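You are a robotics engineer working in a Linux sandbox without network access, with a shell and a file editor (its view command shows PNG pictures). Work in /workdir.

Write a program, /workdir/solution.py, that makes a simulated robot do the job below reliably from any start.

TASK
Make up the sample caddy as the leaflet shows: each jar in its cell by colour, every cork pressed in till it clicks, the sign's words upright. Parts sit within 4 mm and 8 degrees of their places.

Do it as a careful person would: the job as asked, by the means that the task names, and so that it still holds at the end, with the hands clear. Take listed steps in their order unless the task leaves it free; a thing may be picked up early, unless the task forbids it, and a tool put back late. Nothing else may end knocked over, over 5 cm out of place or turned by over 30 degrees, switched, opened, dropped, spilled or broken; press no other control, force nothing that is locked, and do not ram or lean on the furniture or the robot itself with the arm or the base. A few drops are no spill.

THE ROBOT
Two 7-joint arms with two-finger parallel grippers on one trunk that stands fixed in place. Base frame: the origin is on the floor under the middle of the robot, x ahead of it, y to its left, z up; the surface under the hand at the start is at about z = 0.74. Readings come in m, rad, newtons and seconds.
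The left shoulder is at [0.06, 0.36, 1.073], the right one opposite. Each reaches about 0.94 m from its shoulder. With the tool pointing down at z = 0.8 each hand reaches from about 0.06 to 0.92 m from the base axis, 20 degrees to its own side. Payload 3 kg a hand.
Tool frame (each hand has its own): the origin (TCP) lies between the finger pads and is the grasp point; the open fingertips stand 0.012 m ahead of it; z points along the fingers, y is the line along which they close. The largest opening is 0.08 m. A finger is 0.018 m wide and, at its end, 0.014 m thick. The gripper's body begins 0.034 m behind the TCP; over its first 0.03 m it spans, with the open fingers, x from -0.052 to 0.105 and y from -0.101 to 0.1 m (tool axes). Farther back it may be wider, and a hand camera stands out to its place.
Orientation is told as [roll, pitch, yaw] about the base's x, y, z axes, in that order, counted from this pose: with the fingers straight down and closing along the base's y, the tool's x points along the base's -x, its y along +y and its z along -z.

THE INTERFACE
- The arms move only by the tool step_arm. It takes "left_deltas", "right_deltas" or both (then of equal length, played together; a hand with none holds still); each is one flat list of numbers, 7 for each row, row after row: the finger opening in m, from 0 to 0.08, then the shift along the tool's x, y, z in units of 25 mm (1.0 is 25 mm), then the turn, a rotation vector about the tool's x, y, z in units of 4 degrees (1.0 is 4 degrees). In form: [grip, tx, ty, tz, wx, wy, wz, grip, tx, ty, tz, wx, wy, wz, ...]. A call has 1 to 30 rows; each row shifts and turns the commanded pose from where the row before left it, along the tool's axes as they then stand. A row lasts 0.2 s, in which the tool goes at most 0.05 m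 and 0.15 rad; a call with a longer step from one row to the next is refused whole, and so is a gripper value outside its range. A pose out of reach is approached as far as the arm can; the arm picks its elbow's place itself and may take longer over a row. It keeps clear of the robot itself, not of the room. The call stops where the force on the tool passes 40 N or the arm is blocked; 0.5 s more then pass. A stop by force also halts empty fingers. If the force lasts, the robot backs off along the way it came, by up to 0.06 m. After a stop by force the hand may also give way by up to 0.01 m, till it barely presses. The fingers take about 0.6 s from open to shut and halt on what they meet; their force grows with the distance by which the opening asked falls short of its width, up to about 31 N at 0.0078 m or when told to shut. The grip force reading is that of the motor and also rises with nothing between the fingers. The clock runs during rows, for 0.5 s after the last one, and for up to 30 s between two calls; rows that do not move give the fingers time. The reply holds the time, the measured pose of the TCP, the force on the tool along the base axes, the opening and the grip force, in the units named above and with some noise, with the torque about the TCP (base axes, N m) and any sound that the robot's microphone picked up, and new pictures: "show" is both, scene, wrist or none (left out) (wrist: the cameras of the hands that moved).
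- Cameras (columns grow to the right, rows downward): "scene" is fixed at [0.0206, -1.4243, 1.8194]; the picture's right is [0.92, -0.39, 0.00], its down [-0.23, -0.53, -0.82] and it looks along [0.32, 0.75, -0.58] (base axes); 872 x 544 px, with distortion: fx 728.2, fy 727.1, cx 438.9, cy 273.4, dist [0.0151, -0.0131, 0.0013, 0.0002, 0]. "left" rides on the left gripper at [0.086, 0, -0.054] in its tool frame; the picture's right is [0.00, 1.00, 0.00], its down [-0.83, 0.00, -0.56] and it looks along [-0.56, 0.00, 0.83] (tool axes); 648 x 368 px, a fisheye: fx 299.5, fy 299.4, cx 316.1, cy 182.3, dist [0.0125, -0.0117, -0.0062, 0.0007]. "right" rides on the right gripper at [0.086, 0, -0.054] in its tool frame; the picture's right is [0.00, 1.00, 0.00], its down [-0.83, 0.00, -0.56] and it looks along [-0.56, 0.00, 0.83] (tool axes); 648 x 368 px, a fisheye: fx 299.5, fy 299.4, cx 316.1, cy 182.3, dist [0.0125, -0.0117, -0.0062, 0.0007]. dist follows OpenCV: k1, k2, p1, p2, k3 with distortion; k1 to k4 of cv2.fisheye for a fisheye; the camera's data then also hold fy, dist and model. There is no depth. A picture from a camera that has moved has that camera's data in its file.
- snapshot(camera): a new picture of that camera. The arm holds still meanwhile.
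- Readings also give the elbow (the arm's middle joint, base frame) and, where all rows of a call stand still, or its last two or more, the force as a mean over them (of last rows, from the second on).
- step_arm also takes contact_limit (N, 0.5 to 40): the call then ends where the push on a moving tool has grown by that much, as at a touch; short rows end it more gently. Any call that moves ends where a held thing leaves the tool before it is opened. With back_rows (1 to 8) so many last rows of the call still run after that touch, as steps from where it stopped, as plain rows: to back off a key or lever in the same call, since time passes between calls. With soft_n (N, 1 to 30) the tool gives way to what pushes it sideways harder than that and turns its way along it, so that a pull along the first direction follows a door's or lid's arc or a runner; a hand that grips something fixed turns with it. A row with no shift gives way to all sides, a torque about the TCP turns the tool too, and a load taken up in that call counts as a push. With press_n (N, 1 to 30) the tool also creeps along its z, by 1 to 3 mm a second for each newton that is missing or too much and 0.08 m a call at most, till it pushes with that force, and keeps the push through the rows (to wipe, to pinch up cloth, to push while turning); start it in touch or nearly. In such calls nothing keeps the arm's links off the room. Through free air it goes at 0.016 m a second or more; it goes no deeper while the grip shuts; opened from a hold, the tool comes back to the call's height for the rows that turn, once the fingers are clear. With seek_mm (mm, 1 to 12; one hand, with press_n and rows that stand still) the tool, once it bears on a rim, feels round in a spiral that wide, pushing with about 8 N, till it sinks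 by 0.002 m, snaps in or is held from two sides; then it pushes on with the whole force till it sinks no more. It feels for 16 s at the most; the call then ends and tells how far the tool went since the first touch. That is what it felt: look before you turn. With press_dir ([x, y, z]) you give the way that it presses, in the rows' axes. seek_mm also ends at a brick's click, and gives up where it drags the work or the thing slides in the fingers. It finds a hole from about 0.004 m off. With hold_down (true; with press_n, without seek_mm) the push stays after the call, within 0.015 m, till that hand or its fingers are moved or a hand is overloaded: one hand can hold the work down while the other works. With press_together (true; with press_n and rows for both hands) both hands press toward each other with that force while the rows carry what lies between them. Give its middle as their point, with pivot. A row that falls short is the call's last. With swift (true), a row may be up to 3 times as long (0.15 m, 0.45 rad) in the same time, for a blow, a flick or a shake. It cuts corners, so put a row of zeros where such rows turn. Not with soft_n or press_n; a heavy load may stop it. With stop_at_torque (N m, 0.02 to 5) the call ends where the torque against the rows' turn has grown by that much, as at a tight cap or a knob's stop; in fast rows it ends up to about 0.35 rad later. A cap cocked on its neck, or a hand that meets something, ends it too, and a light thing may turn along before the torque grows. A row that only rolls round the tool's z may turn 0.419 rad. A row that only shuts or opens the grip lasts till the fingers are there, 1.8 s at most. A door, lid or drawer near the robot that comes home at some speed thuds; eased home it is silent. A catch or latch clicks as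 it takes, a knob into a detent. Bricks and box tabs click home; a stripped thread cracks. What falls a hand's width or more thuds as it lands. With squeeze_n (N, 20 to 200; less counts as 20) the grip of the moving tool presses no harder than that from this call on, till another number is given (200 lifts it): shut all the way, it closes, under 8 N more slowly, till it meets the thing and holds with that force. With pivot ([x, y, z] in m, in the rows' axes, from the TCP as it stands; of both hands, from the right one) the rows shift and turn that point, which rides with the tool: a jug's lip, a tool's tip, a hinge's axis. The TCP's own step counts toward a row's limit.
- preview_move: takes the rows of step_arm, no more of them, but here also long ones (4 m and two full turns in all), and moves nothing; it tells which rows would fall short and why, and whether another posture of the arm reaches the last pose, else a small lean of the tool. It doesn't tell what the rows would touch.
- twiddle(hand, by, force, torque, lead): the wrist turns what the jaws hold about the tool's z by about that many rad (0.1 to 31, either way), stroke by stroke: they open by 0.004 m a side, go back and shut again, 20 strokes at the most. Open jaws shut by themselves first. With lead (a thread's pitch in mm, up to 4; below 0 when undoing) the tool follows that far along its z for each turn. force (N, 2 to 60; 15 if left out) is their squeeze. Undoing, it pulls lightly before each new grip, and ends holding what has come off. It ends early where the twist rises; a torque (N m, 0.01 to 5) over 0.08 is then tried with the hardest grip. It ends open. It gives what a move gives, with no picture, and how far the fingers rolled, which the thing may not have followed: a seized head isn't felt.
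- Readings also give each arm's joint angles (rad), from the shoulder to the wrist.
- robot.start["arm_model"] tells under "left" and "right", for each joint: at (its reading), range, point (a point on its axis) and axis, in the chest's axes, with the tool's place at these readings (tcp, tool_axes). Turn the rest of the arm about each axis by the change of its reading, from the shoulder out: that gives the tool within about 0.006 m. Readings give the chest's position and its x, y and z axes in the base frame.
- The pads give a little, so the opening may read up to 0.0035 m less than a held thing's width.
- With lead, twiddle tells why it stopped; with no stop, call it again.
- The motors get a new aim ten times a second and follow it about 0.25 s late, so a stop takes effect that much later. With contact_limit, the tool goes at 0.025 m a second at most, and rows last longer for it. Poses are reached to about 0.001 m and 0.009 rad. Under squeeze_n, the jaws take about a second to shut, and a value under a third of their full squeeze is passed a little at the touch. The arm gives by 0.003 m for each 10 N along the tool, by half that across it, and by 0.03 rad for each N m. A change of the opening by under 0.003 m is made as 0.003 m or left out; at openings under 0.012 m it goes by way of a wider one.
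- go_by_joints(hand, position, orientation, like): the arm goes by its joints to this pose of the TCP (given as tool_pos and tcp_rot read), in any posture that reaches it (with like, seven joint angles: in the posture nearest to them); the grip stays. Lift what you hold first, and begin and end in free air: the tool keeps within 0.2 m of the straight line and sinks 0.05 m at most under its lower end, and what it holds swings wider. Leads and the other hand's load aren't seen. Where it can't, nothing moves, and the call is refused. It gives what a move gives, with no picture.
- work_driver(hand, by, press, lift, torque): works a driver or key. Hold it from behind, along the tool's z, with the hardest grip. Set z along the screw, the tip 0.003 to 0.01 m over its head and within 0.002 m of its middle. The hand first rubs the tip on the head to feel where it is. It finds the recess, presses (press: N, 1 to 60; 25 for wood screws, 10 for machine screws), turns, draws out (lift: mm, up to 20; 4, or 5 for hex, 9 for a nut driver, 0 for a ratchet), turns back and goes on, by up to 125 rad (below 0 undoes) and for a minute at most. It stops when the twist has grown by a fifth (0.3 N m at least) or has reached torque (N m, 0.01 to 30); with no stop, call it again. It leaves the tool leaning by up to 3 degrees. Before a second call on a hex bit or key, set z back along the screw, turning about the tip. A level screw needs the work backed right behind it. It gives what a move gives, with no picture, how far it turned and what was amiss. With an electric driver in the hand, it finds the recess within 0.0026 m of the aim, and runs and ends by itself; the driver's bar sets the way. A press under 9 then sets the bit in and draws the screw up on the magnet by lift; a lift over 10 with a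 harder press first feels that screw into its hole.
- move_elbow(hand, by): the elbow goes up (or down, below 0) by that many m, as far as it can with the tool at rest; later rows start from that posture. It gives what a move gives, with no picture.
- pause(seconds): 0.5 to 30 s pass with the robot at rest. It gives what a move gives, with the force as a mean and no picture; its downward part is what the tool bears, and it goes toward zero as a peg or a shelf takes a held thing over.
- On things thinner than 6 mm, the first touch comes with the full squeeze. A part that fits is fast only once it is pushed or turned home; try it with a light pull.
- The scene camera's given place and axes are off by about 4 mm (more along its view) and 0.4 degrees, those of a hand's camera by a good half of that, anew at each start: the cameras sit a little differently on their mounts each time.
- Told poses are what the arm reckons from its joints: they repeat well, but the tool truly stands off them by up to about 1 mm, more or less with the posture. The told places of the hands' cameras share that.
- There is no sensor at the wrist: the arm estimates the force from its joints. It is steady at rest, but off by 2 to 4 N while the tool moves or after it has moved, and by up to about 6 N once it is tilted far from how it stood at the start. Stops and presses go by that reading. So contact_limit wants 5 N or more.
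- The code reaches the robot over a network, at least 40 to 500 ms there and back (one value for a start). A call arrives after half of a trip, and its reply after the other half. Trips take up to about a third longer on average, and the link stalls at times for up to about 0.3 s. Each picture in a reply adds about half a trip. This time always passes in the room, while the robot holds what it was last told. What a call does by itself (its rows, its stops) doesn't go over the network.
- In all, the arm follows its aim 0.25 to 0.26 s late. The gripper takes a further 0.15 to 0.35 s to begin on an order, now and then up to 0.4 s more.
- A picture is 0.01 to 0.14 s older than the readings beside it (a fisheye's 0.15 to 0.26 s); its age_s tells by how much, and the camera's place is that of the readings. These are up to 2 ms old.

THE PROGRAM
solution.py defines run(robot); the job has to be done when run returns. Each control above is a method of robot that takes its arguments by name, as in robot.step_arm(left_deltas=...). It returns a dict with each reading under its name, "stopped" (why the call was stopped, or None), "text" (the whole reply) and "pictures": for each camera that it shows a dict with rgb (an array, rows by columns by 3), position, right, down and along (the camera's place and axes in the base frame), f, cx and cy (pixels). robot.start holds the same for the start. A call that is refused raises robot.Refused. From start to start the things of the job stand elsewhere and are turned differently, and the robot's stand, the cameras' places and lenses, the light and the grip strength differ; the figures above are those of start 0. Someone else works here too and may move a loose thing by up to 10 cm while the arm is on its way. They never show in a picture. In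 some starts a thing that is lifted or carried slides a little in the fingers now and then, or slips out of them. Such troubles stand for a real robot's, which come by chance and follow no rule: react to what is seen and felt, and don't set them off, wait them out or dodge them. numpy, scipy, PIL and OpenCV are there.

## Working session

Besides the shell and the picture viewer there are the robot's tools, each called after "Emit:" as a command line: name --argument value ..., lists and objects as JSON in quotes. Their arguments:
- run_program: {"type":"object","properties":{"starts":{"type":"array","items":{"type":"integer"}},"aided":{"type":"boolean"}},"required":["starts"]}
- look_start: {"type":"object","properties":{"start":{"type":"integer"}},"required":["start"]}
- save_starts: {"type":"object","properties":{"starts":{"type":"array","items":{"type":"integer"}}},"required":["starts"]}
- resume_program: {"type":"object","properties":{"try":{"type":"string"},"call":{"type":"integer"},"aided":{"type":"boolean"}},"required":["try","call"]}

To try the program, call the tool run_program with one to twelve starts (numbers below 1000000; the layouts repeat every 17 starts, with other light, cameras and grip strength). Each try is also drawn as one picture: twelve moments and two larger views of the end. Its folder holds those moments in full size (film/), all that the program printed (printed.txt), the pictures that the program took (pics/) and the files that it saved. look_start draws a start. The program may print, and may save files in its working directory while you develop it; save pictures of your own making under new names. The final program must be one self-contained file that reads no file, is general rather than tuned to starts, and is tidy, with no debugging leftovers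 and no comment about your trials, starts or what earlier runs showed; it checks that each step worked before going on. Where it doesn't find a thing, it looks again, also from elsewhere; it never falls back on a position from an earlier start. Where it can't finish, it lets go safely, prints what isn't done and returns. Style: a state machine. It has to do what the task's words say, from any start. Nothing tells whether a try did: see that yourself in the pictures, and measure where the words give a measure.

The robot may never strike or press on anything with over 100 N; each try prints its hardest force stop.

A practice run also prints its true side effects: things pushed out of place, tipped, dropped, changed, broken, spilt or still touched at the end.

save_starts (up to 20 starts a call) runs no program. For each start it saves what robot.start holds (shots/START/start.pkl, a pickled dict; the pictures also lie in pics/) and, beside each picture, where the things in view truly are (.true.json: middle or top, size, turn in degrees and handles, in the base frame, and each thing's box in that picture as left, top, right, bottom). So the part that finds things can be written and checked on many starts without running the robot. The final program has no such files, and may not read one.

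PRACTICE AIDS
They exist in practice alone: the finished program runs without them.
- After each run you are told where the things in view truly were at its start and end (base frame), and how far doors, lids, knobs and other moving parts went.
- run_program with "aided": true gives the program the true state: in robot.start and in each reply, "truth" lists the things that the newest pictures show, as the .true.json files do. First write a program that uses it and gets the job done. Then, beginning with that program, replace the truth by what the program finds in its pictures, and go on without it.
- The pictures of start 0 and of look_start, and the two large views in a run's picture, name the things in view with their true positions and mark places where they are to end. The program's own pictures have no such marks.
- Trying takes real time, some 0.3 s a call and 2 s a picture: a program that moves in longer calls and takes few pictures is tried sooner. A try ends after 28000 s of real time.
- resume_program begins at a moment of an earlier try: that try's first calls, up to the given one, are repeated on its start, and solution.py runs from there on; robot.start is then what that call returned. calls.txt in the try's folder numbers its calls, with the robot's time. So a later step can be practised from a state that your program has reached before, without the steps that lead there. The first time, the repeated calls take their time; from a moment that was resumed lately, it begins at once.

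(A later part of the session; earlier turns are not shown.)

```bash
cd /workdir; cat src/f_arm.py src/g_plan.py
```

```text
# ------------------------------------------------------------------ the robot

SWIVELS = (0, 0.3, -0.3, 0.6, -0.6)
STILL_ROWS = 3


class Trouble(Exception):
    """A step did not work out."""


class Thing:
    """Something on the table; `sure` is false while it has to be looked for."""

    def __init__(self, name, shape, pose=None):
        self.name, self.shape, self.pose = name, shape, pose
        self.sure = pose is not None

    @property
    def body(self):
        return self.shape, self.pose

    @property
    def centre(self):
        return apply(self.pose, self.shape.centre)

    def seen_at(self, pose):
        self.pose, self.sure = pose, True

    def missed(self, why):
        self.sure = False
        return Trouble(f"the {self.name} {why}")


class Chain:
    """An arm's joints, as the robot describes them. The third joint's angle is called the swivel."""

    # Balls that cover the forearm: how far each lies from the elbow toward the wrist, and their radii.
    SHARES, RADII = np.array([0, 0.5, 1]), np.array([0.13, 0.105, 0.09])

    def __init__(self, model, chest):
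        self.points, self.axes = apply(chest, model["point"]), unit(model["axis"]) @ chest[:3, :3].T
        self.rest, (self.low, self.high) = np.array(model["at"]), np.transpose(model["range"])
        self.tool = chest @ frame(model["tcp"], np.transpose(model["tool_axes"]))

    def forward(self, joints):
        """The tool's pose, and a point and a direction for each joint's axis."""
        pose, points, axes = np.eye(4), [], []
        for point, axis, change in zip(self.points, self.axes, joints - self.rest):
            points.append(apply(pose, point))
            axes.append(pose[:3, :3] @ axis)
            swing = rotation(axis * change)
            pose = pose @ frame(point - swing @ point, swing)
        return pose @ self.tool, np.array(points), np.array(axes)

    def solve(self, target, joints, swivel=None, rounds=8):
        """The joints that reach a pose by the least change, with a given swivel if any."""
        for _ in range(rounds):
            pose, points, axes = self.forward(joints)
            miss = np.r_[origin(target) - origin(pose), rotation_vector(target[:3, :3] @ pose[:3, :3].T)]
            slopes = np.hstack([np.cross(axes, origin(pose) - points), axes]).T
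            if swivel is not None:
                slopes, miss = np.vstack([slopes, np.eye(7)[2]]), np.r_[miss, swivel - joints[2]]
            if abs(miss).max() < 0.001:
                break
            change = slopes.T @ np.linalg.solve(slopes @ slopes.T + 1e-4 * np.eye(len(miss)), miss)
            joints = joints + change / max(1, abs(change).max() / 0.4)
        return joints

    def track(self, way, joints, swivel=None):
        return [joints := self.solve(pose, joints, swivel, 3) for pose in way]

    def strain(self, way, postures, obstacles):
        """Zero while the arm gets to each pose with its forearm free and its joints at ease; 1 is too much."""
        poses, points, _ = map(np.array, zip(*map(self.forward, postures)))
        postures = np.array(postures)
        balls = (points[:, 3:4] + self.SHARES[:, None] * (points[:, 4:5] - points[:, 3:4])).reshape(-1, 3)
        overlap = max((self.RADII - shape.distance(apply(inverse(pose), balls)).reshape(-1, 3)).max()
                      for shape, pose in obstacles)
        spare = np.minimum(postures - self.low, self.high - postures).min()
        miss = np.linalg.norm(poses[:, :3, 3] - np.array(way)[:, :3, 3], axis=1).max()
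        return (max(0, overlap / 0.02) + np.clip(1 - spare / 0.15, 0, 3) / 3 + max(0, miss / 0.015 - 0.2)
                + np.clip(abs(postures[:, 2]).max() - 0.7, 0, 0.5))


class Rig:
    """Both arms, the robot's latest reply, and whether a click has been heard."""

    def __init__(self, robot):
        self.robot, self.reply = robot, robot.start
        self.left, self.right = Arm(self, "left"), Arm(self, "right")
        self.arms = (self.left, self.right)
        self.clicked = False

    def other(self, arm):
        return self.left if arm is self.right else self.right

    def call(self, control, ways, **options):
        """Makes one call that takes arms along their ways, and takes note of what came of it."""
        try:
            self.reply = control(**options)
        except self.robot.Refused as refusal:
            raise Trouble(str(refusal)) from refusal
        self.clicked |= any(sound in self.reply["text"].partition("heard:")[2] for sound in ("snap", "click"))
        for arm, way in ways.items():
            arm.follow(way, pressing="press_n" in options)
        for arm in self.arms:
            arm.check_load()

    def play(self, ways, look=False, **options):
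        """Takes arms through their lists of poses, a row for each; gives the new views, if any."""
        count = max(map(len, ways.values())) + STILL_ROWS * look
        ways = {arm: way + way[-1:] * (count - len(way)) for arm, way in ways.items()}
        for first in range(0, count, 30):
            parts = {arm: way[first:first + 30] for arm, way in ways.items()}
            rows = {f"{arm.side}_deltas": arm.rows(part) for arm, part in parts.items()}
            if look and first + 30 >= count:
                options["show"] = "wrist"
            self.call(self.robot.step_arm, parts, **rows, **options)
            if self.reply["stopped"]:
                break
        return [self.view(arm) for arm in ways if "show" in options]

    def view(self, arm):
        loads = [each.load.body for each in self.arms if each.load]
        return View(self.reply["pictures"][arm.side], arm.mount, arm.gains, [each.hand for each in self.arms] + loads)

    def travel(self, routes, look=False, step=0.04):
        """Moves arms through free air, each by way of its own list of poses."""
        views = self.play({arm: arm.way([arm.aim] + route, step) for arm, route in routes.items()}, look)
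        if self.reply["stopped"]:
            raise Trouble(self.reply["stopped"])
        for arm, route in routes.items():
            if np.linalg.norm(origin(arm.pose) - origin(route[-1])) > 0.025:
                raise Trouble(f"the {arm.side} hand fell short of its aim")
        return views


class Arm:
    """One arm: its readings, the pose it was last told (`aim`), and what it holds.

    `hold` is the load's pose in the tool frame.
    """

    def __init__(self, rig, side):
        self.rig, self.side = rig, side
        self.outward = 1 if side == "left" else -1
        chest = frame(rig.reply["chest position"], np.transpose(rig.reply["chest axes"]))
        self.chain = Chain(rig.reply["arm_model"][side], chest)
        self.shoulder = self.chain.points[0]
        self.aim, self.opening = self.pose, 0.08
        self.mount, self.gains = np.eye(4), white_balance(rig.reply["pictures"][side])
        self.load, self.hold, self.held_width = None, None, None
        self.first_view = View(rig.reply["pictures"][side], self.mount, self.gains, [])
        self.camera_in_tool = inverse(self.pose) @ self.first_view.told

    @property
    def pose(self):
        axes = Rotation.from_euler("xyz", self.rig.reply[f"{self.side}_tcp_rot"]).as_matrix()
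        return frame(self.rig.reply[f"{self.side}_tool_pos"], axes) @ turn(Y, 180)

    @property
    def joints(self):
        return np.array(self.rig.reply[f"{self.side}_joint angles"])

    @property
    def width(self):
        return self.rig.reply[f"{self.side}_gripper_width"]

    @property
    def hand(self):
        return hand_shape(round(1000 * self.width)), self.pose

    def bodies(self, pose, opening=None):
        """The hand and its load as they would be with the tool at a pose."""
        hand = hand_shape(round(1000 * (self.width if opening is None else opening))), pose
        return [hand] + ([(self.load.shape, pose @ self.hold)] if self.load else [])

    def imagined_view(self, pose, blockers):
        view = copy.copy(self.first_view)
        view.camera, view.blockers = pose @ self.camera_in_tool, self.bodies(pose) + blockers
        return view

    # ---- reach

    def attitude(self, pose):
        """The tool's swing from straight down and its yaw (rad), the yaw as the wrist can turn to it."""
        swing = swing_between(-Z, pose[:3, 2])[:3, :3]
        middle = heading(swing.T @ self.wrist(pose)[1]) - 45 * self.outward
        return np.r_[rotation_vector(swing)[:2], math.radians(middle + self.wrist_turn(pose))]

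    def wrist(self, pose):
        """The wrist's place from the shoulder, and the way from it to the tool's axis."""
        along = pose[:3, 2]
        flange = origin(pose) - 0.207 * along - self.shoulder
        out = unit(flange - along * (flange @ along))
        return flange - 0.088 * out, out

    def stretch(self, pose):
        """How far the wrist is from the shoulder; the straight arm spans 0.72 m."""
        return np.linalg.norm(self.wrist(pose)[0])

    def wrist_turn(self, pose):
        """About how far the last joint stands from the middle of its range."""
        return wrapped(heading(-self.wrist(pose)[1] @ pose[:3, :3]) + 45 * self.outward)

    def reaches(self, *poses):
        """A quick test of reach; `fits` is the thorough one."""
        return all(0.26 < self.stretch(pose) < 0.716 and abs(self.wrist_turn(pose)) < 152 for pose in poses)

    def fits(self, pose, obstacles):
        way = self.way([self.chain.tool, pose], 0.1, 0.3)
        postures = (self.chain.track(way + [pose], self.chain.rest, swivel)[-1:] for swivel in (None, *SWIVELS))
        return any(self.chain.strain([pose], posture, obstacles) < 0.05 for posture in postures)

    def strain(self, route, obstacles, swivel=None):
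        """The strain along a route, if the arm takes the given swivel at its first pose."""
        way = self.way(route)
        joints = self.chain.solve(route[0], self.chain.solve(route[0], self.joints), swivel)
        return self.chain.strain(way, self.chain.track(way, joints), obstacles)

    def effort(self, pose):
        return np.linalg.norm(self.attitude(pose) - self.attitude(self.aim))

    # ---- moves

    def way(self, route, step=0.04, swing=0.125):
        """A pose for each row, straight from the first pose of the route through the others."""
        poses = []
        for start, end in zip(route, route[1:]):
            before, after = (np.r_[origin(pose), self.attitude(pose)] for pose in (start, end))
            change = after - before
            count = math.ceil(max(np.linalg.norm(change[:3]) / step, np.linalg.norm(change[3:]) / swing, 0.1))
            for x, y, z, swing_x, swing_y, yaw in np.linspace(before, after, count + 1)[1:]:
                poses.append(frame((x, y, z), rotation((swing_x, swing_y, 0)) @ rotation(Z * yaw)) @ turn(Y, 180))
        return poses

    def rows(self, way):
        steps = [inverse(before) @ after for before, after in zip([self.aim] + way, way)]
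        return [float(value) for step in steps for value in
                (self.opening, *origin(step) / 0.025, *np.degrees(rotation_vector(step[:3, :3])) / 4)]

    def follow(self, way, pressing):
        """Brings the aim up to date after a call. A press shifts it unseen, which shows in the next free move."""
        reply, pose = self.rig.reply, self.pose
        if "commanded pose is now the measured" in reply["text"]:
            self.aim = pose
        elif reply["stopped"]:
            spots = [placed(end, origin(start) + share * (origin(end) - origin(start)))
                     for start, end in zip([self.aim] + way, way) for share in np.linspace(0, 1, 21)]
            self.aim = min(spots, key=lambda spot: np.linalg.norm(origin(spot) - origin(pose))
                           + 0.1 * np.linalg.norm(spot[:3, :3] - pose[:3, :3]))
        else:
            self.aim = way[-1]
        if not pressing and np.linalg.norm(reply[f"{self.side}_ft_force"]) < 6:
            if np.linalg.norm(origin(pose) - origin(self.aim)) > 0.0018:
                self.aim = placed(self.aim, origin(pose))
            if np.linalg.norm(rotation_vector(pose[:3, :3].T @ self.aim[:3, :3])) > 0.012:
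                self.aim = placed(pose, origin(self.aim))

    def go(self, *route, look=False, step=0.04):
        return self.rig.travel({self: list(route)}, look, step)

    def creep(self, target, limit=9, step=0.01):
        """Goes slowly to a pose and tells whether it got there without a touch."""
        self.rig.play({self: self.way([self.aim, target], step)}, contact_limit=limit)
        return not self.rig.reply["stopped"]

    def steer(self, target):
        """Moves by the measured miss, which is finer than aiming at the target itself."""
        swing = target[:3, :3] @ self.pose[:3, :3].T
        if np.linalg.norm(rotation_vector(swing)) < 0.004:
            swing = np.eye(3)
        self.go(frame(origin(self.aim) + origin(target) - origin(self.pose), swing @ self.aim[:3, :3]))

    def press(self, force, rows=2, **options):
        """Presses straight down."""
        down = [float(value) for value in self.aim[:3, :3].T @ -Z]
        self.rig.play({self: [self.aim] * rows}, press_n=force, press_dir=down, **options)

    def swivel_to(self, swivel):
        """Swings the elbow round, in steps so small that the tool stays where it is."""
        aim, start = self.aim, self.joints[2]
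        orientation = Rotation.from_matrix((aim @ turn(Y, 180))[:3, :3]).as_euler("xyz")
        for value in np.linspace(start, swivel, math.ceil(abs(swivel - start) / 0.45) + 1)[1:]:
            like = self.chain.solve(aim, self.joints, value)
            self.rig.call(self.rig.robot.go_by_joints, {self: [aim]}, hand=self.side, position=origin(aim).tolist(),
                          orientation=orientation.tolist(), like=like.tolist())

    # ---- the fingers

    def jaws(self, opening):
        """Opens or shuts the fingers; a jolt halts them, so after one they are told again."""
        self.opening = opening
        self.rig.play({self: [self.aim]})
        if self.rig.reply["stopped"]:
            self.rig.play({self: [self.aim]})

    def take(self, thing, hold):
        self.load, self.hold, self.held_width = thing, hold, self.width
        thing.seen_at(self.pose @ hold)

    def check_load(self):
        if self.load:
            self.load.pose = self.pose @ self.hold
            if self.width < 0.4 * self.held_width:
                lost, self.load = self.load, None
                raise lost.missed("has slipped out of the fingers")

    def release(self, opening):
        self.load = None
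        self.jaws(opening)


# ------------------------------------------------------------------ planning

# The ways to sweep the table: the near and the far x, the height, the yaw and the lean.
SWEEPS = ((0.455, 0.70, 1.0, 0, 12), (0.44, 0.66, 1.03, 0, 25), (0.52, 0.72, 1.0, 35, 12), (0.52, 0.72, 1.0, -35, 12))
STANDING_TILTS = (0, 5, 10, 15, 20, 24)


def face_grip(point, flip, tilt=0):
    """A tool pose in a thing's frame that closes along its y; tilt above 0 lifts the camera."""
    return frame(point) @ turn(Z, flip) @ turn(Y, 180 + tilt)


def sign_grip(outward):
    """Each hand takes its own end of the sign's top edge and leans away from the other."""
    return face_grip((-0.03 * outward, 0, SIGN.height - 0.008), 90 - 90 * outward, -30)


def spun_like(pose, model):
    """A round thing's pose, turned about its own axis so that it lies as much like the model as it can."""
    return placed(swing_between(model[:3, 2], pose[:3, 2]) @ model, origin(pose))


def backed(pose, distance=0.06):
    return pose @ shift(0, 0, -distance)


def looking_at(point, yaw, distance, steep=27):
    """A tool pose whose camera has the point in its free middle, `steep` degrees off the vertical."""
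    pose = tool_pose(point, yaw, steep - 27, yaw)
    return pose @ turn(Y, -27) @ shift(0, 0, -distance) @ turn(Y, 27) @ shift(-0.086, 0, 0.054)


def lowest(bodies):
    return min(apply(pose, shape.skin)[:, 2].min() for shape, pose in bodies)


def centred_hold(shape, hold):
    """Where a thing comes to lie once the pads have closed on it from both sides."""
    grip_point = apply(inverse(hold), np.zeros(3))
    if shape not in (JAR, CORK):
        anchor, now = grip_point * (1, 0, 1), hold[:3, 1]
        wanted = Y * np.sign(now[1])
    elif by_its_ends(inverse(hold)):
        anchor, now = shape.centre, hold[:3, 2]
        wanted = Y * np.sign(now[1])
    else:
        anchor, now = grip_point * Z, hold[:3, 2]
        wanted = now * (1, 0, 1)
    about = frame(apply(hold, anchor))
    hold = about @ swing_between(now, wanted) @ inverse(about) @ hold
    return moved(hold, -Y * apply(hold, anchor)[1])


def round_grips(shape, pose):
    """Tool poses, in its own frame, that take a jar or a cork; the plainest first."""
    lean, top_side = angle(pose[:3, 2], Z), heading(pose[2, :3])
    if lean < 40:
        top = shape.height - 0.0015 * (shape is CORK)
        return [face_grip((0, 0, top - 0.00006 * abs(tilt)), spin, tilt)
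                for tilt in (0, 10, -10, 20, -20, 30, 40, 47, 52) for spin in range(0, 360, 10)]
    if lean > 140:
        return [face_grip(shape.centre, spin, 180 + tilt) for tilt in (45, 35, 20) for spin in range(0, 360, 15)]
    waist, backs = ((0, 0, 0.030), (-0.002, 0.002)) if shape is JAR else ((0, 0, 0.016), (0.002, 0.005))
    across = [face_grip(waist, roll, lean - slant) @ turn(Z, flip) for roll in (0, 15, -15, 30, -30)
              for slant in (45, 35, 25, 50, 10, 0, -15, -30, -45) for flip in (0, 180)]
    by_ends = [face_grip(shape.centre, roll, 90) @ turn(Z, flip)
               for roll in (0, 15, -15, 30, -30, 45, -45) for flip in (90, -90)]
    return [backed(turn(Z, top_side) @ grip, back) for grip in across + by_ends for back in backs]


def by_its_ends(grip):
    return abs(grip[2, 1]) > 0.7


def bent_grip(grip, changes):
    """A grip on a round thing after three turns and two shifts, each from -1 to 1 of what the pads forgive."""
    slack = 20 if by_its_ends(grip) else 9
    return grip @ frame(axes=rotation(np.radians(changes[:3] * (slack, 12, slack)))) @ shift(
        0.004 * changes[3], 0, -0.004 * changes[4])


def setting_pose(shape, hold, tilt):
    """The tool's pose that rests a round load at a tilt on the origin, with the least lean of the hand."""
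    axis = (turn(Y, 180) @ hold)[:3, 2]
    tool = turn(unit(np.cross(axis, Z)), angle(axis, Z) - tilt) @ turn(Y, 180)
    return moved(tool, -apply(tool @ hold, shape.centre) * (1, 1, 0) - Z * lowest([(shape, tool @ hold)]))


def can_stand(shape, grip):
    """Whether a grip lets the hand set a round thing down so nearly upright that it falls on its foot."""
    tool = setting_pose(shape, inverse(grip), STANDING_TILTS[-1])
    return lowest([(hand_shape(50), tool)]) > 0.004


def width_in(shape, grip):
    """The opening that just goes round a thing."""
    return 2 * abs(apply(inverse(grip), shape.skin)[:, 1]).max()


def free_spots(views, area, half_sizes, wanted):
    """Spots of bare table with that much room about them, the nearest to the wanted one first."""
    spots, bare = colour_map(views, "table", TABLE + 0.008, area)
    window = np.ones([2 * round(size / 0.005) + 1 for size in half_sizes], np.uint8)
    solid = cv2.medianBlur((bare > 0.5).astype(np.uint8), 3)
    free = spots[cv2.erode(solid, window, borderValue=0) > 0] * (1, 1, 0) + TABLE * Z
    return free[np.argsort(np.linalg.norm(free[:, :2] - wanted, axis=1))]
```

```bash
cd /workdir; cat src/h_scene.py src/i_worker.py
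```

```text
# ------------------------------------------------------------------ what stands where

class Stage(enum.Enum):
    LOOSE = enum.auto()
    PUT_IN = enum.auto()
    PRESSED = enum.auto()
    DONE = enum.auto()


class Part(Thing):
    """A thing that goes into the caddy: its seat there, and how far above it it first meets a rim."""

    def __init__(self, name, shape, seat, entry, colour=None, in_rack=None):
        super().__init__(name, shape)
        self.seat, self.entry, self.colour, self.in_rack = seat, entry, colour, in_rack
        self.stage = Stage.LOOSE
        self.searches = self.hard_grips = self.set_downs = self.insertions = self.presses = 0


def cell(colour):
    column, row = CELLS[colour]
    x, y = CAVITY_MIDDLE
    return shift(x + (1 - column) * CELL_PITCH, y + (0.5 - row) * CELL_PITCH, CADDY_FLOOR)


class Scene:
    """What is known of the table, and the looks that keep it true."""

    def __init__(self):
        self.caddy, self.rack, self.leaflet = Thing("caddy", CADDY), Thing("rack", RACK), Thing("leaflet", LEAFLET)
        middle = shift(*CAVITY_MIDDLE, CADDY_FLOOR)
        self.dividers = [Part("long divider", LONG_DIVIDER, middle, 0.030, in_rack=shift(0, -0.045, 0))]
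        for name, side, y in (("first", -1, -0.135), ("second", 1, -0.09)):
            seat = middle @ shift(side * CELL_PITCH / 2, 0, 0) @ turn(Z, -90)
            self.dividers.append(Part(f"{name} short divider", SHORT_DIVIDER, seat, 0.030, in_rack=shift(0, y, 0)))
        self.jars = {colour: Part(f"{colour} jar", JAR, cell(colour), 0.040, colour) for colour in CELLS}
        self.corks = [Part(f"cork of the {colour} jar", CORK, cell(colour) @ ON_JAR, 0.009, colour) for colour in CELLS]
        self.spoon = Part("spoon", SPOON, shift(*SPOON_HOLE, CADDY_FLOOR), 0.030, in_rack=shift(0.15, -0.05, 0))
        self.sign = Part("sign", SIGN, shift(*SLOT_MIDDLE, CADDY_FLOOR), 0.030, in_rack=np.eye(4))
        self.parts = [*self.dividers, *self.jars.values(), *self.corks, self.spoon, self.sign]
        self.loose_corks, self.room, self.boards = [], [], []
        self.area, self.overview = None, []
        self.empty_spots = []

    def bodies(self, *leaving_out):
        """All things of known place, as (shape, pose) pairs."""
        things = [self.caddy, self.rack, self.leaflet, *self.parts, *self.loose_corks]
        return [thing.body for thing in things if thing.sure and thing not in leaving_out]

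    def near(self, thing):
        """The bodies that could hide a thing."""
        return [(shape, pose) for shape, pose in self.bodies(thing)
                if shape.distance(apply(inverse(pose), thing.centre[None]))[0] < thing.shape.radius + 0.06]

    def ground_under(self, spot, margin):
        """The heights at which something may stand at a spot."""
        inside = -min(JAR_BOARD.distance(apply(inverse(pose), [(*spot[:2], TABLE + 0.004)]))[0]
                      for pose in self.boards + [self.rack.pose])
        return [BOARD] if inside > 0.0039 else [TABLE, BOARD] if inside > -margin else [TABLE]

    def on_rack(self, thing):
        return JAR_BOARD.distance(apply(inverse(self.rack.pose), [(*thing.centre[:2], TABLE + 0.004)]))[0] < 0

    def set_caddy(self, pose):
        for part in self.parts:
            if part.stage is not Stage.LOOSE:
                part.pose = pose @ inverse(self.caddy.pose) @ part.pose
        self.caddy.seen_at(pose)

    def set_rack(self, pose):
        self.rack.seen_at(pose)
        for part in self.parts:
            if part.in_rack is not None:
                part.seen_at(pose @ part.in_rack)

    def see_caddy(self, views):
        score, pose = settle(CADDY, self.caddy.pose, views, 0.008, (-2, 0, 2), self.near(self.caddy))
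        if score < 0.45:
            raise self.caddy.missed("is not where it was")
        self.set_caddy(pose)

    def see_rack(self, views):
        score, pose = settle(RACK, self.rack.pose, views, 0.012, (-3, 0, 3), self.near(self.rack))
        if score < 0.4:
            raise self.rack.missed("is not where it was")
        self.set_rack(pose)

    def see_leaflet(self, views):
        others = self.bodies(self.leaflet)
        if self.leaflet.sure:
            score, pose = settle(LEAFLET, self.leaflet.pose, views, 0.012, others=others)
        else:
            score, pose = find_leaflet(views, self.area, origin(self.rack.pose)[0] + 0.015, others)
        if score > 0.5:
            self.leaflet.seen_at(pose)

    def see_jar(self, jar, views):
        score, pose = find_jar(jar.colour, views, self.area)
        if score > ROUND_MATCH:
            jar.seen_at(pose)

    def see_corks(self, views):
        """Adds the corks that the pictures show to the loose ones; one is doubted where a hand has found none."""
        def doubted(score, pose):
            return score - 0.08 * sum(np.linalg.norm(apply(pose, CORK.centre) - spot) < 0.02 for spot in self.empty_spots)

        found = distinct((doubted(*cork), cork[1]) for cork in find_corks(views, self.area, self.bodies()))
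        self.loose_corks += [Thing("cork", CORK, pose) for score, pose in found if score > ROUND_MATCH]

    def see_round(self, thing, views):
        """Measures a loose jar or cork; tells whether it stands plainly upright."""
        shape, others, foot = thing.shape, self.near(thing), lowest([thing.body])
        grounds = self.ground_under(thing.centre, 0.03) + [foot] * bool(foot > BOARD + 0.004)
        score, pose = find_round(shape, thing.centre, views, 0.016, others, grounds)
        if (score < ROUND_MATCH or gap((shape, pose), others) < -0.006
                or colour_share(shape, pose, views, thing.colour if shape is JAR else "tan") < 0.2):
            self.empty_spots.append(thing.centre)
            raise thing.missed("is not where it was")
        centre = apply(pose, shape.centre)
        standing = best(settle(shape, shift(*centre[:2], height), views, 0.006, others=others)
                        for height in self.ground_under(centre, 0.008))
        upright = angle(pose[:3, 2], Z) < 12 and standing[0] > score - 0.06
        thing.seen_at(standing[1] if upright else pose)
        return upright

    def see_load(self, arm, views):
        """The load's pose as the pictures show it.

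        It can slide and swing in the fingers. From one side that is hard to tell, so it is
        believed only on strong evidence, or once the part has failed to go in.
        """
        part, tool, others = arm.load, arm.pose, self.near(arm.load)
        shape, axes = part.shape, tool[:3, :3]

        def refined(poses, offsets, freedom):
            pose = fit(shape, search(shape, poses, views, offsets, others)[1], views, np.array(freedom), axes, others)
            return match(shape, pose, views, others=others)[0], pose

        two_sides = len(views) > 1
        along = 0.003 if shape in DIVIDERS else 0.0002 if shape in (CORK, SPOON) else 0.002
        score, pose = refined([tool @ arm.hold], grid((1.5 * along, 0.002, 0), 0.001) @ axes.T,
                              (along, 0.001, 0.0006, 0.3, 0.3, 0.3))
        if shape not in DIVIDERS and (part.insertions or shape is not SPOON):
            middle = tool @ shift(0, (inverse(tool) @ pose - arm.hold)[1, 3], 0)
            slides = (grid((0.010, 0, 0.012), 0.001) @ axes.T if two_sides else
                      np.outer(np.arange(-8 if part.insertions else 0, 14), -0.001 * Z))
            slid = refined([middle @ turn(Y, swing) @ arm.hold for swing in sorted(range(-24, 25, 2), key=abs)],
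                           slides, (along, 0.001, 0.001, 0.3, 1, 0.3))
            if slid[0] > score + (0.06 if two_sides or part.insertions else 0.22):
                return slid[1]
        return pose


# ------------------------------------------------------------------ skills

class Worker:
    """The moves, looks and grips that the job is made of."""

    def __init__(self, robot):
        self.rig, self.scene = Rig(robot), Scene()
        self.left, self.right = self.rig.arms
        self.rack_grips = 0

    # ---- moving about

    def fixtures(self, *leaving_out):
        """All that a hand could run into, but for the other hand."""
        return self.scene.room + [(JAR_BOARD, pose) for pose in self.scene.boards] + self.scene.bodies(*leaving_out)

    def obstacles(self, arm):
        return self.fixtures(arm.load) + [self.rig.other(arm).hand]

    def arch(self, arm, target, floors):
        """A route up, across and down, no higher than the things in between ask for."""
        obstacles = self.obstacles(arm)
        for floor in floors:
            tops = [moved(pose, Z * max(0, floor - lowest(arm.bodies(pose)))) for pose in (arm.aim, target)]
            room = [min(gap(body, obstacles) for body in arm.bodies(pose)) for pose in tops[:1] + arm.way(tops, 0.02)]
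            if min(room) >= min(0.02, room[0] - 0.002, room[-1] - 0.002):
                break
        return tops + [target]

    def route(self, arm, target):
        """A free route to a pose; the elbow is first swung round if that eases the way."""
        obstacles = self.obstacles(arm)
        route = self.arch(arm, target, (0.80, 0.845, 0.89, 0.925))
        strain = arm.strain(route, obstacles)
        if strain > 0.2:
            high = self.arch(arm, target, (0.89, 0.925))
            eased, swivel = min((arm.strain(high, obstacles, each) + 0.05 * abs(each), each) for each in SWIVELS)
            if eased < strain - 0.15:
                arm.go(high[0])
                arm.swivel_to(swivel)
                route, strain = high[1:], eased
        if strain > 1:
            raise Trouble(f"the {arm.side} arm has no free way")
        return route

    def fly(self, arm, target, look=False):
        return arm.go(*self.route(arm, target), look=look)

    def park(self, arm):
        spot = tool_pose((0.47, 0.41 * arm.outward - 0.04, 1.02), -60 * arm.outward)
        if np.linalg.norm(origin(arm.aim) - origin(spot)) > 0.03:
            self.fly(arm, spot)

    def make_room(self, arm):
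        self.park(self.rig.other(arm))

    # ---- looking

    def viewpoint(self, arm, point, yaws, distance, steeps=(27, 40, 52, 10, -10)):
        """A free pose within reach from which the arm's camera has the point well in view, or None."""
        obstacles, blockers = self.obstacles(arm), [self.rig.other(arm).hand]
        around = point + grid((0.04, 0.04, 0), 0.02)
        for farther, steep, yaw, aside in itertools.product((0, 0.04, 0.08, 0.13, 0.2), steeps, yaws, (0, 25, -25)):
            pose = looking_at(point, yaw, distance + farther, steep)
            eye = frame(origin(pose @ arm.camera_in_tool))
            pose = eye @ turn(Z, aside) @ inverse(eye) @ pose
            if (arm.reaches(pose) and arm.stretch(pose) < 0.70 and origin(pose)[2] < 1.09
                    and arm.imagined_view(pose, blockers).shows(around).mean() > 0.75
                    and min(gap(body, obstacles) for body in arm.bodies(pose)) > 0.03 and arm.fits(pose, obstacles)):
                return pose
        return None

    def look_at(self, arm, point, yaws=(0, 30, -30), distance=0.2):
        """A look at a point, toward one of the given headings or else toward any."""
        for headings in (yaws, range(0, 360, 30)):
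            pose = self.viewpoint(arm, point, headings, distance)
            if pose is not None:
                return self.fly(arm, pose, look=True)
        raise Trouble(f"the {arm.side} hand finds no place to look from")

    def look_about(self, arm, point, distance=0.27):
        """Two looks at a point from different sides."""
        toward = heading(point - arm.shoulder)
        return [view for side in (-1, 1)
                for view in self.look_at(arm, point, [toward + side * off for off in (40, 25, 10, 70)], distance)]

    def look_over(self, manner):
        """Both cameras sweep the table, in one of several manners."""
        near, far, height, yaw, lean = SWEEPS[manner % len(SWEEPS)]
        views = []
        for x, y in ((near, 0.12), (far, 0.12), (far, 0.40), (near, 0.40)):
            targets = {self.left: tool_pose((x, y, height), yaw, lean, 180 + yaw),
                       self.right: tool_pose((x, y - 0.54, height), yaw, lean, 180 + yaw)}
            views += self.rig.travel({arm: self.route(arm, pose) for arm, pose in targets.items()}, look=True)
        return views

    def look_over_side(self, arm, manner):
        """One camera sweeps its own side and the middle, from lower down."""
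        near, far, height, yaw, lean = SWEEPS[manner % len(SWEEPS)]
        arm.opening = 0.08
        return [view for x, y in ((near, 0.02), (far, 0.02), (far + 0.04, 0.36), (near, 0.36))
                for view in self.fly(arm, tool_pose((x, y * arm.outward, height - 0.04), yaw, lean, 180 + yaw), True)]

    def watch(self, arm, part):
        """A look from the idle hand, if it is free to, at a part over the caddy; tied to the caddy's place."""
        watcher, caddy = self.rig.other(arm), self.scene.caddy
        normal = heading(part.pose[:3, 1])
        yaws = [yaw for yaw in (normal + off for off in (-45, 45, 135, -135, -30, 30, -60, 60))
                if math.sin(math.radians(yaw)) * watcher.outward < 0]
        yaws.sort(key=lambda yaw: math.cos(math.radians(yaw)) < 0)
        pose = None if watcher.load else self.viewpoint(watcher, apply(part.pose, (0, 0, 0.01)), yaws, 0.22, (52, 40))
        if pose is None:
            return []
        view, = self.fly(watcher, pose, look=True)
        others = self.scene.near(caddy)
        seen = settle(CADDY, caddy.pose, [view], 0.005, others=others)[1]
        seen = fit(CADDY, seen, [view], np.array([0.001] * 3 + [0.1] * 3), others=others)
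        view.camera = caddy.pose @ inverse(seen) @ view.camera
        return [view]

    # ---- taking

    def can_grasp(self, arm, grasp, opening, thing, least=0.002):
        obstacles = self.fixtures(thing, arm.load)
        return (arm.reaches(grasp, backed(grasp), moved(grasp, 0.04 * Z))
                and all(gap(arm.bodies(backed(grasp, back), opening)[0], obstacles) > least for back in (0, 0.02, 0.05))
                and arm.fits(grasp, obstacles))

    def close_on(self, arm, thing, grasp, widths):
        """Goes from nearby onto the grasp and shuts the fingers."""
        opening = arm.opening
        arm.go(backed(grasp, 0.03))
        there = arm.creep(grasp)
        if there:
            arm.jaws(0.0)
        if not there or not widths[0] < arm.width < widths[1]:
            arm.jaws(opening)
            arm.go(backed(arm.aim))
            raise thing.missed("did not come between the fingers")
        hold = inverse(arm.pose) @ thing.pose
        arm.take(thing, centred_hold(thing.shape, hold) if isinstance(thing, Part) else hold)

    def take_from_rack(self, thing, grip, widths):
        arm, scene = self.right, self.scene
        arm.opening = 0.032
        scene.see_rack(self.look_at(arm, origin(thing.pose @ grip)))
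        scene.see_rack(self.fly(arm, backed(thing.pose @ grip), look=True))
        self.close_on(arm, thing, thing.pose @ grip, widths)

    def draw_out(self, arm, height):
        arm.load.in_rack = None
        if not arm.creep(moved(arm.aim, height * Z), 15):
            raise Trouble(f"the {arm.load.name} does not come free")

    def slide_rack(self, spots):
        """Slides the rack from spot to spot, by its front divider if that is in it, or else by a rail."""
        arm, scene, rack = self.right, self.scene, self.scene.rack
        self.free(arm)
        if scene.dividers[1].in_rack is not None:
            self.take_from_rack(scene.dividers[1], face_grip((0, 0, 0.033), 180), PLATE_WIDTHS)
        else:
            holds = [face_grip((x, y, 0.0135), 180) for x in (0, 0.05, -0.05) for y in (-0.135, -0.09)]
            holds = [grip for grip in holds if self.can_grasp(arm, rack.pose @ grip, 0.032, rack)] or holds
            self.rack_grips += 1
            self.take_from_rack(rack, holds[(self.rack_grips - 1) % len(holds)], (0.012, 0.022))
            self.rack_grips -= 1
        arm.take(rack, inverse(arm.pose) @ rack.pose)
        slid = all(arm.creep(moved(arm.aim, (spot - origin(rack.pose)) * (1, 1, 0)), 20) for spot in spots)
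        scene.set_rack(levelled(rack.pose, BOARD))
        arm.release(0.032)
        scene.see_rack(arm.go(backed(arm.aim), look=True))
        if not slid or np.linalg.norm(origin(rack.pose) - spots[-1]) > 0.015:
            raise Trouble("the rack does not slide")

    def way_for_rack(self, arm, thing):
        """Spots along which the rack can slide, so that a hand gets at a thing that lies on it or by it; or None."""
        scene, start = self.scene, self.scene.rack.pose
        aboard = scene.on_rack(thing)
        others = [(JAR_BOARD, pose) for pose in scene.boards]
        others += [each.body for each in (scene.caddy, scene.leaflet, *scene.jars.values(), *scene.loose_corks, thing)
                   if each.sure and not scene.on_rack(each)]
        least = [min(0.003, gap(scene.rack.body, [other]) - 0.001) for other in others]
        shifts = [(x, y) for x in (0, -0.04, -0.05, -0.07, -0.10, -0.14) for y in np.arange(-4, 5) * 0.04]
        shifts.sort(key=lambda each: math.hypot(each[0] + 0.08 * aboard, each[1]))
        try:
            scene.set_rack(moved(start, -Z))
            grip, opening = (None, None) if aboard else self.any_grip(arm, thing)
            for x, y in (each for each in shifts if (each[0] if aboard else any(each) and grip is not None)):
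                trail = [origin(start) + y * Y, origin(start) + (x, y, 0)]
                swept = [placed(start, spot) for leg in zip([origin(start)] + trail, trail) for spot in np.linspace(*leg, 6)]
                scene.set_rack(swept[-1])
                if (apply(swept[-1], RACK.skin)[:, 1].min() > scene.area[2] - 0.03
                        and all(gap((RACK, pose), [other]) > room for pose in swept for other, room in zip(others, least))
                        and (aboard or self.can_grasp(arm, thing.pose @ grip, opening, thing, 0.005))):
                    return trail
        finally:
            scene.set_rack(start)
        return None

    def any_grip(self, arm, thing):
        return self.round_grip(arm, thing) or self.cramped_grip(arm, thing) or (None, None)

    def round_grip(self, arm, thing, must_stand=False):
        """The plainest (grip, opening) that takes a jar or a cork, or None; at best one that can stand it up."""
        shape, pose = thing.body
        grips = [grip for grip in round_grips(shape, pose) if arm.stretch(pose @ grip) < 0.705 and arm.reaches(pose @ grip)]
        if angle(pose[:3, 2], Z) < 40:
            usual = -45 * arm.outward
            grips.sort(key=lambda grip: angle(grip[:3, 2], -Z) + 0.04 * abs(wrapped(heading(-(pose @ grip)[:3, 0]) - usual)))
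        standing = [grip for grip in grips if can_stand(shape, grip)]
        for group, least in itertools.product([standing] + [grips] * (not must_stand), (0.005, 0.002)):
            for grip in group:
                if self.can_grasp(arm, pose @ grip, width_in(shape, grip) + 0.016, thing, least):
                    return grip, width_in(shape, grip) + 0.016
        return None

    def cramped_grip(self, arm, thing):
        """A (grip, opening) for a thing that is far off or hemmed in: the likeliest grips of each kind are bent to fit."""
        (shape, pose), obstacles = thing.body, self.fixtures(thing)

        def cost(changes, plain):
            grip = bent_grip(plain, changes)
            room = gap(arm.bodies(pose @ grip, width_in(shape, grip) + 0.009)[0], obstacles)
            return (0.0005 * changes @ changes - min(room, 0.007) + 200 * max(0, arm.stretch(pose @ grip) - 0.708) ** 2
                    + 0.0005 * max(0, abs(arm.wrist_turn(pose @ grip)) - 140))

        kinds = collections.defaultdict(list)
        for plain, tip, skew in itertools.product(round_grips(shape, pose), (0.7, -0.7), (0.7, -0.7)):
            changes = np.array([tip, 0, skew, 0, 1])
            if arm.stretch(pose @ bent_grip(plain, changes)) < 0.725:
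                kinds[by_its_ends(plain), arm.wrist_turn(pose @ plain) > 0].append((changes, plain))
        trials = [trial for kind in kinds.values() for trial in sorted(kind, key=lambda trial: cost(*trial))[:3]]
        trials = [(minimize(cost, changes, (plain,), "Powell", bounds=[(-1, 1)] * 5,
                            options=dict(xtol=0.1, ftol=0.02, maxfev=160)).x, plain) for changes, plain in trials]
        for changes, plain in sorted(trials, key=lambda trial: cost(*trial)):
            grip = bent_grip(plain, changes)
            if self.can_grasp(arm, pose @ grip, width_in(shape, grip) + 0.009, thing):
                return grip, width_in(shape, grip) + 0.009
        return None

    def take_round(self, arm, thing):
        """Measures a jar or a cork from close by, if need be from two sides, and takes it."""
        views = []
        for _ in range(4):
            grip, opening = self.any_grip(arm, thing)
            if grip is None:
                break
            before, arm.opening = thing.pose, 0.08
            views = views[-1:] + self.fly(arm, backed(thing.pose @ grip), look=True)
            if not self.scene.see_round(thing, views) and len(views) < 2:
                toward = heading(-arm.aim[:3, 0])
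                views += self.look_at(arm, thing.centre, [toward + off for off in (60, -60, 40, -40, 20, -20, 0)], 0.17)
                self.scene.see_round(thing, views)
                continue
            thing.pose = spun_like(thing.pose, before)
            if (angle(thing.pose[:3, 2], before[:3, 2]) < 12
                    and self.can_grasp(arm, thing.pose @ grip, opening, thing, 0.0)):
                arm.opening = opening
                self.close_on(arm, thing, thing.pose @ grip, (0.017, opening - 0.006))
                return
        raise thing.missed("offers no grip")

    def pass_sign(self, taker):
        """Hands the sign over; it stays in whichever hand is idle until its turn comes."""
        giver, sign = self.rig.other(taker), self.scene.sign
        self.park(taker)
        self.fly(giver, shift(0.46, 0, 0.90) @ turn(Z, -90) @ inverse(giver.hold))
        taker.opening = 0.03
        views = self.look_at(taker, sign.centre, [-yaw * taker.outward for yaw in (45, 30, 60)])
        poses = [giver.pose @ turn(Y, swing) @ giver.hold for swing in range(-20, 21, 2)]
        pose = search(SIGN, poses, views, grid((0.002, 0.012, 0.012), 0.002))[1]
        pose = fit(SIGN, pose, views, np.array([0.002, 0.003, 0.003, 2, 0.3, 0.3]))
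        if match(SIGN, pose, views)[0] < 0.35:
            raise Trouble("the sign is not seen in the hand")
        giver.take(sign, inverse(giver.pose) @ pose)
        grasp = pose @ sign_grip(taker.outward)
        taker.go(backed(grasp, 0.1))
        self.close_on(taker, sign, grasp, PLATE_WIDTHS)
        giver.release(0.03)
        giver.go(backed(giver.aim))

    def free(self, arm):
        """Makes an arm ready for work."""
        if arm.load is self.scene.sign:
            self.pass_sign(self.rig.other(arm))
        self.make_room(arm)

    # ---- putting

    def set_down(self, arm):
        """Sets the load down on a free spot: upright or nearly so if the hand can get it there, or else lying."""
        scene, thing = self.scene, arm.load
        spots = free_spots(scene.overview, (0.32, 0.66, -0.55, 0.55), (0.035, 0.035), (0.45, 0.27 * arm.outward))
        for shape, pose in scene.bodies(thing):
            spots = spots[shape.distance(apply(inverse(pose), spots)) > 0.06]
        obstacles = self.obstacles(arm)
        for tilt, spot in itertools.product(STANDING_TILTS + (90, 105, 120), spots[::25][:5]):
            tool = setting_pose(thing.shape, arm.hold, tilt)
            for pose in sorted((frame(spot) @ turn(Z, yaw) @ tool for yaw in range(0, 360, 30)), key=arm.effort):
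                if (arm.reaches(pose, backed(pose)) and gap(arm.bodies(pose, arm.width + 0.012)[0], obstacles) > 0.003
                        and arm.fits(pose, obstacles) and (tilt < 45 or self.can_right(arm, pose @ arm.hold))):
                    self.fly(arm, moved(pose, 0.015 * Z))
                    arm.creep(moved(pose, -0.001 * Z), 6)
                    arm.release(arm.width + 0.012)
                    arm.go(backed(arm.aim, 0.07))
                    thing.seen_at(frame(spot) if tilt < 45 else thing.pose)
                    return
        raise Trouble(f"there is no place to set the {thing.name} down")

    def can_right(self, arm, pose):
        """Whether the load, if it is round and laid down like this, can then be taken so as to stand it up."""
        shape = arm.load.shape
        return (shape not in (JAR, CORK) or angle(pose[:3, 2], Z) > 100
                or self.round_grip(arm, Thing(arm.load.name, shape, pose), must_stand=True) is not None)

    def seat_of(self, arm, part):
        """The part's seat in the caddy, or None; a round part is turned so that the hand has the most room."""
        if part.shape not in (JAR, CORK):
            return part.seat
        if angle(arm.hold[:3, 2], -Z) > 25:
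            return None
        obstacles = self.fixtures(part, self.scene.jars[part.colour])
        options = []
        for spin in range(0, 360, 15):
            seat = part.seat @ turn(Z, spin)
            tool = self.scene.caddy.pose @ seat @ inverse(arm.hold)
            if arm.reaches(tool, moved(tool, 0.06 * Z)):
                room = gap(arm.bodies(tool, arm.width + 0.008)[0], obstacles)
                if room > -0.001:
                    options.append((0.0003 * arm.effort(tool) - min(room, 0.003), spin, seat, tool))
        return next((seat for _, _, seat, tool in sorted(options) if arm.fits(tool, obstacles)), None)

    def square_up(self, arm, part):
        """Presses a divider on the caddy's rim, which rights it if it has swung in the fingers and shows how it is held."""
        x, y = CAVITY_MIDDLE
        spot = (x, CAVITY_Y[1] + 0.008) if part.shape is LONG_DIVIDER else (CAVITY_X[1] + 0.012, y)
        on_rim = self.scene.caddy.pose @ placed(part.seat, (*spot, CADDY_TOP)) @ inverse(arm.hold)
        self.scene.see_caddy(self.fly(arm, moved(on_rim, 0.03 * Z), look=True))
        arm.creep(moved(on_rim, -0.006 * Z), 8)
        arm.press(12, rows=8)
        arm.take(part, inverse(arm.pose) @ levelled(part.pose, TABLE + CADDY_TOP))

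    def hover(self, arm, part, seat):
        """Holds the part over its seat, measures it and the caddy, and gives the tool's pose with the part home."""
        scene = self.scene
        views = self.fly(arm, scene.caddy.pose @ shift(0, 0, part.entry + 0.03) @ seat @ inverse(arm.hold), look=True)
        scene.see_caddy(views)
        if part is scene.sign:
            views += self.watch(arm, part)
        arm.take(part, inverse(arm.pose) @ scene.see_load(arm, views))
        return scene.caddy.pose @ seat @ inverse(arm.hold)

    def line_up(self, arm, pose):
        """Comes down to just over a pose, in steps that each make up for the last one's miss."""
        for above in (0.015, 0.010, 0.006):
            arm.steer(moved(pose, above * Z))

    def start_in_slot(self, arm, part, home):
        """Starts a plate in its slot: one corner first, then along to the slot's end, then level."""
        end = np.sign(origin(inverse(arm.hold))[0]) * part.shape.length / 2
        on_rim = moved(home, part.entry * Z) @ arm.hold

        def tool(along, aside, depth, tilt):
            corner = shift(end + np.sign(end) * along, aside, -depth)
            return on_rim @ corner @ turn(Y, np.sign(end) * tilt) @ shift(-end, 0, 0) @ inverse(arm.hold)

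        self.line_up(arm, tool(-0.004, 0, 0, 5))
        for aside in np.array([0, 6, -6, 12, -12, 3, -3, 9, -9, 18, -18, 15, -15]) / 1e4:
            arm.steer(tool(-0.004, aside, -0.002, 5))
            if arm.creep(moved(arm.aim, -0.008 * Z), 6, 0.0012):
                break
            arm.go(moved(arm.aim, origin(tool(-0.004, aside, -0.005, 5)) - origin(arm.pose)))
        else:
            raise Trouble(f"the {part.name} does not find its slot")
        found = inverse(tool(-0.004, aside, 0.006, 5)) @ arm.aim
        for tilt in (5, 2.5, 0):
            arm.creep(tool(0.0012, aside, 0.006, tilt) @ found, 12, 0.002)

    def sink(self, arm, part, home):
        """Lowers the held part toward its seat, and feels for the way in if it stops short."""
        def height():
            return origin(arm.pose)[2] - origin(home)[2]

        deepest, enough = DEPTHS[part.shape]
        arm.creep(moved(arm.aim, Z * (deepest - height())), 6)
        if part.shape in DIVIDERS and height() > part.entry + 0.003:
            raise Trouble(f"the {part.name} has slid in the fingers")
        if height() > enough:
            arm.press(9, seek_mm=2 if part.shape in DIVIDERS else 3)
        if height() > enough:
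            raise Trouble(f"the {part.name} does not go in")

    def tamp(self, arm, part, force):
        """Presses on a part's top with shut fingers; gives the top's height over its due one."""
        def on_top():
            top = apply(self.scene.caddy.pose @ part.seat, (0, 0, part.shape.height))
            return tool_pose(top + FINGERTIPS * Z, heading(-arm.aim[:3, 0]))

        self.scene.see_caddy(self.fly(arm, moved(on_top(), Z * 0.035), look=True))
        over = on_top()
        arm.jaws(0.0)
        arm.creep(moved(over, Z * -0.003), 6)
        arm.press(force, rows=8)
        if part.shape is CORK and not self.rig.clicked:
            arm.creep(moved(arm.aim, Z * -0.006), 10)
        height = origin(arm.pose)[2] - origin(over)[2]
        arm.go(moved(arm.aim, Z * 0.05))
        return height
```

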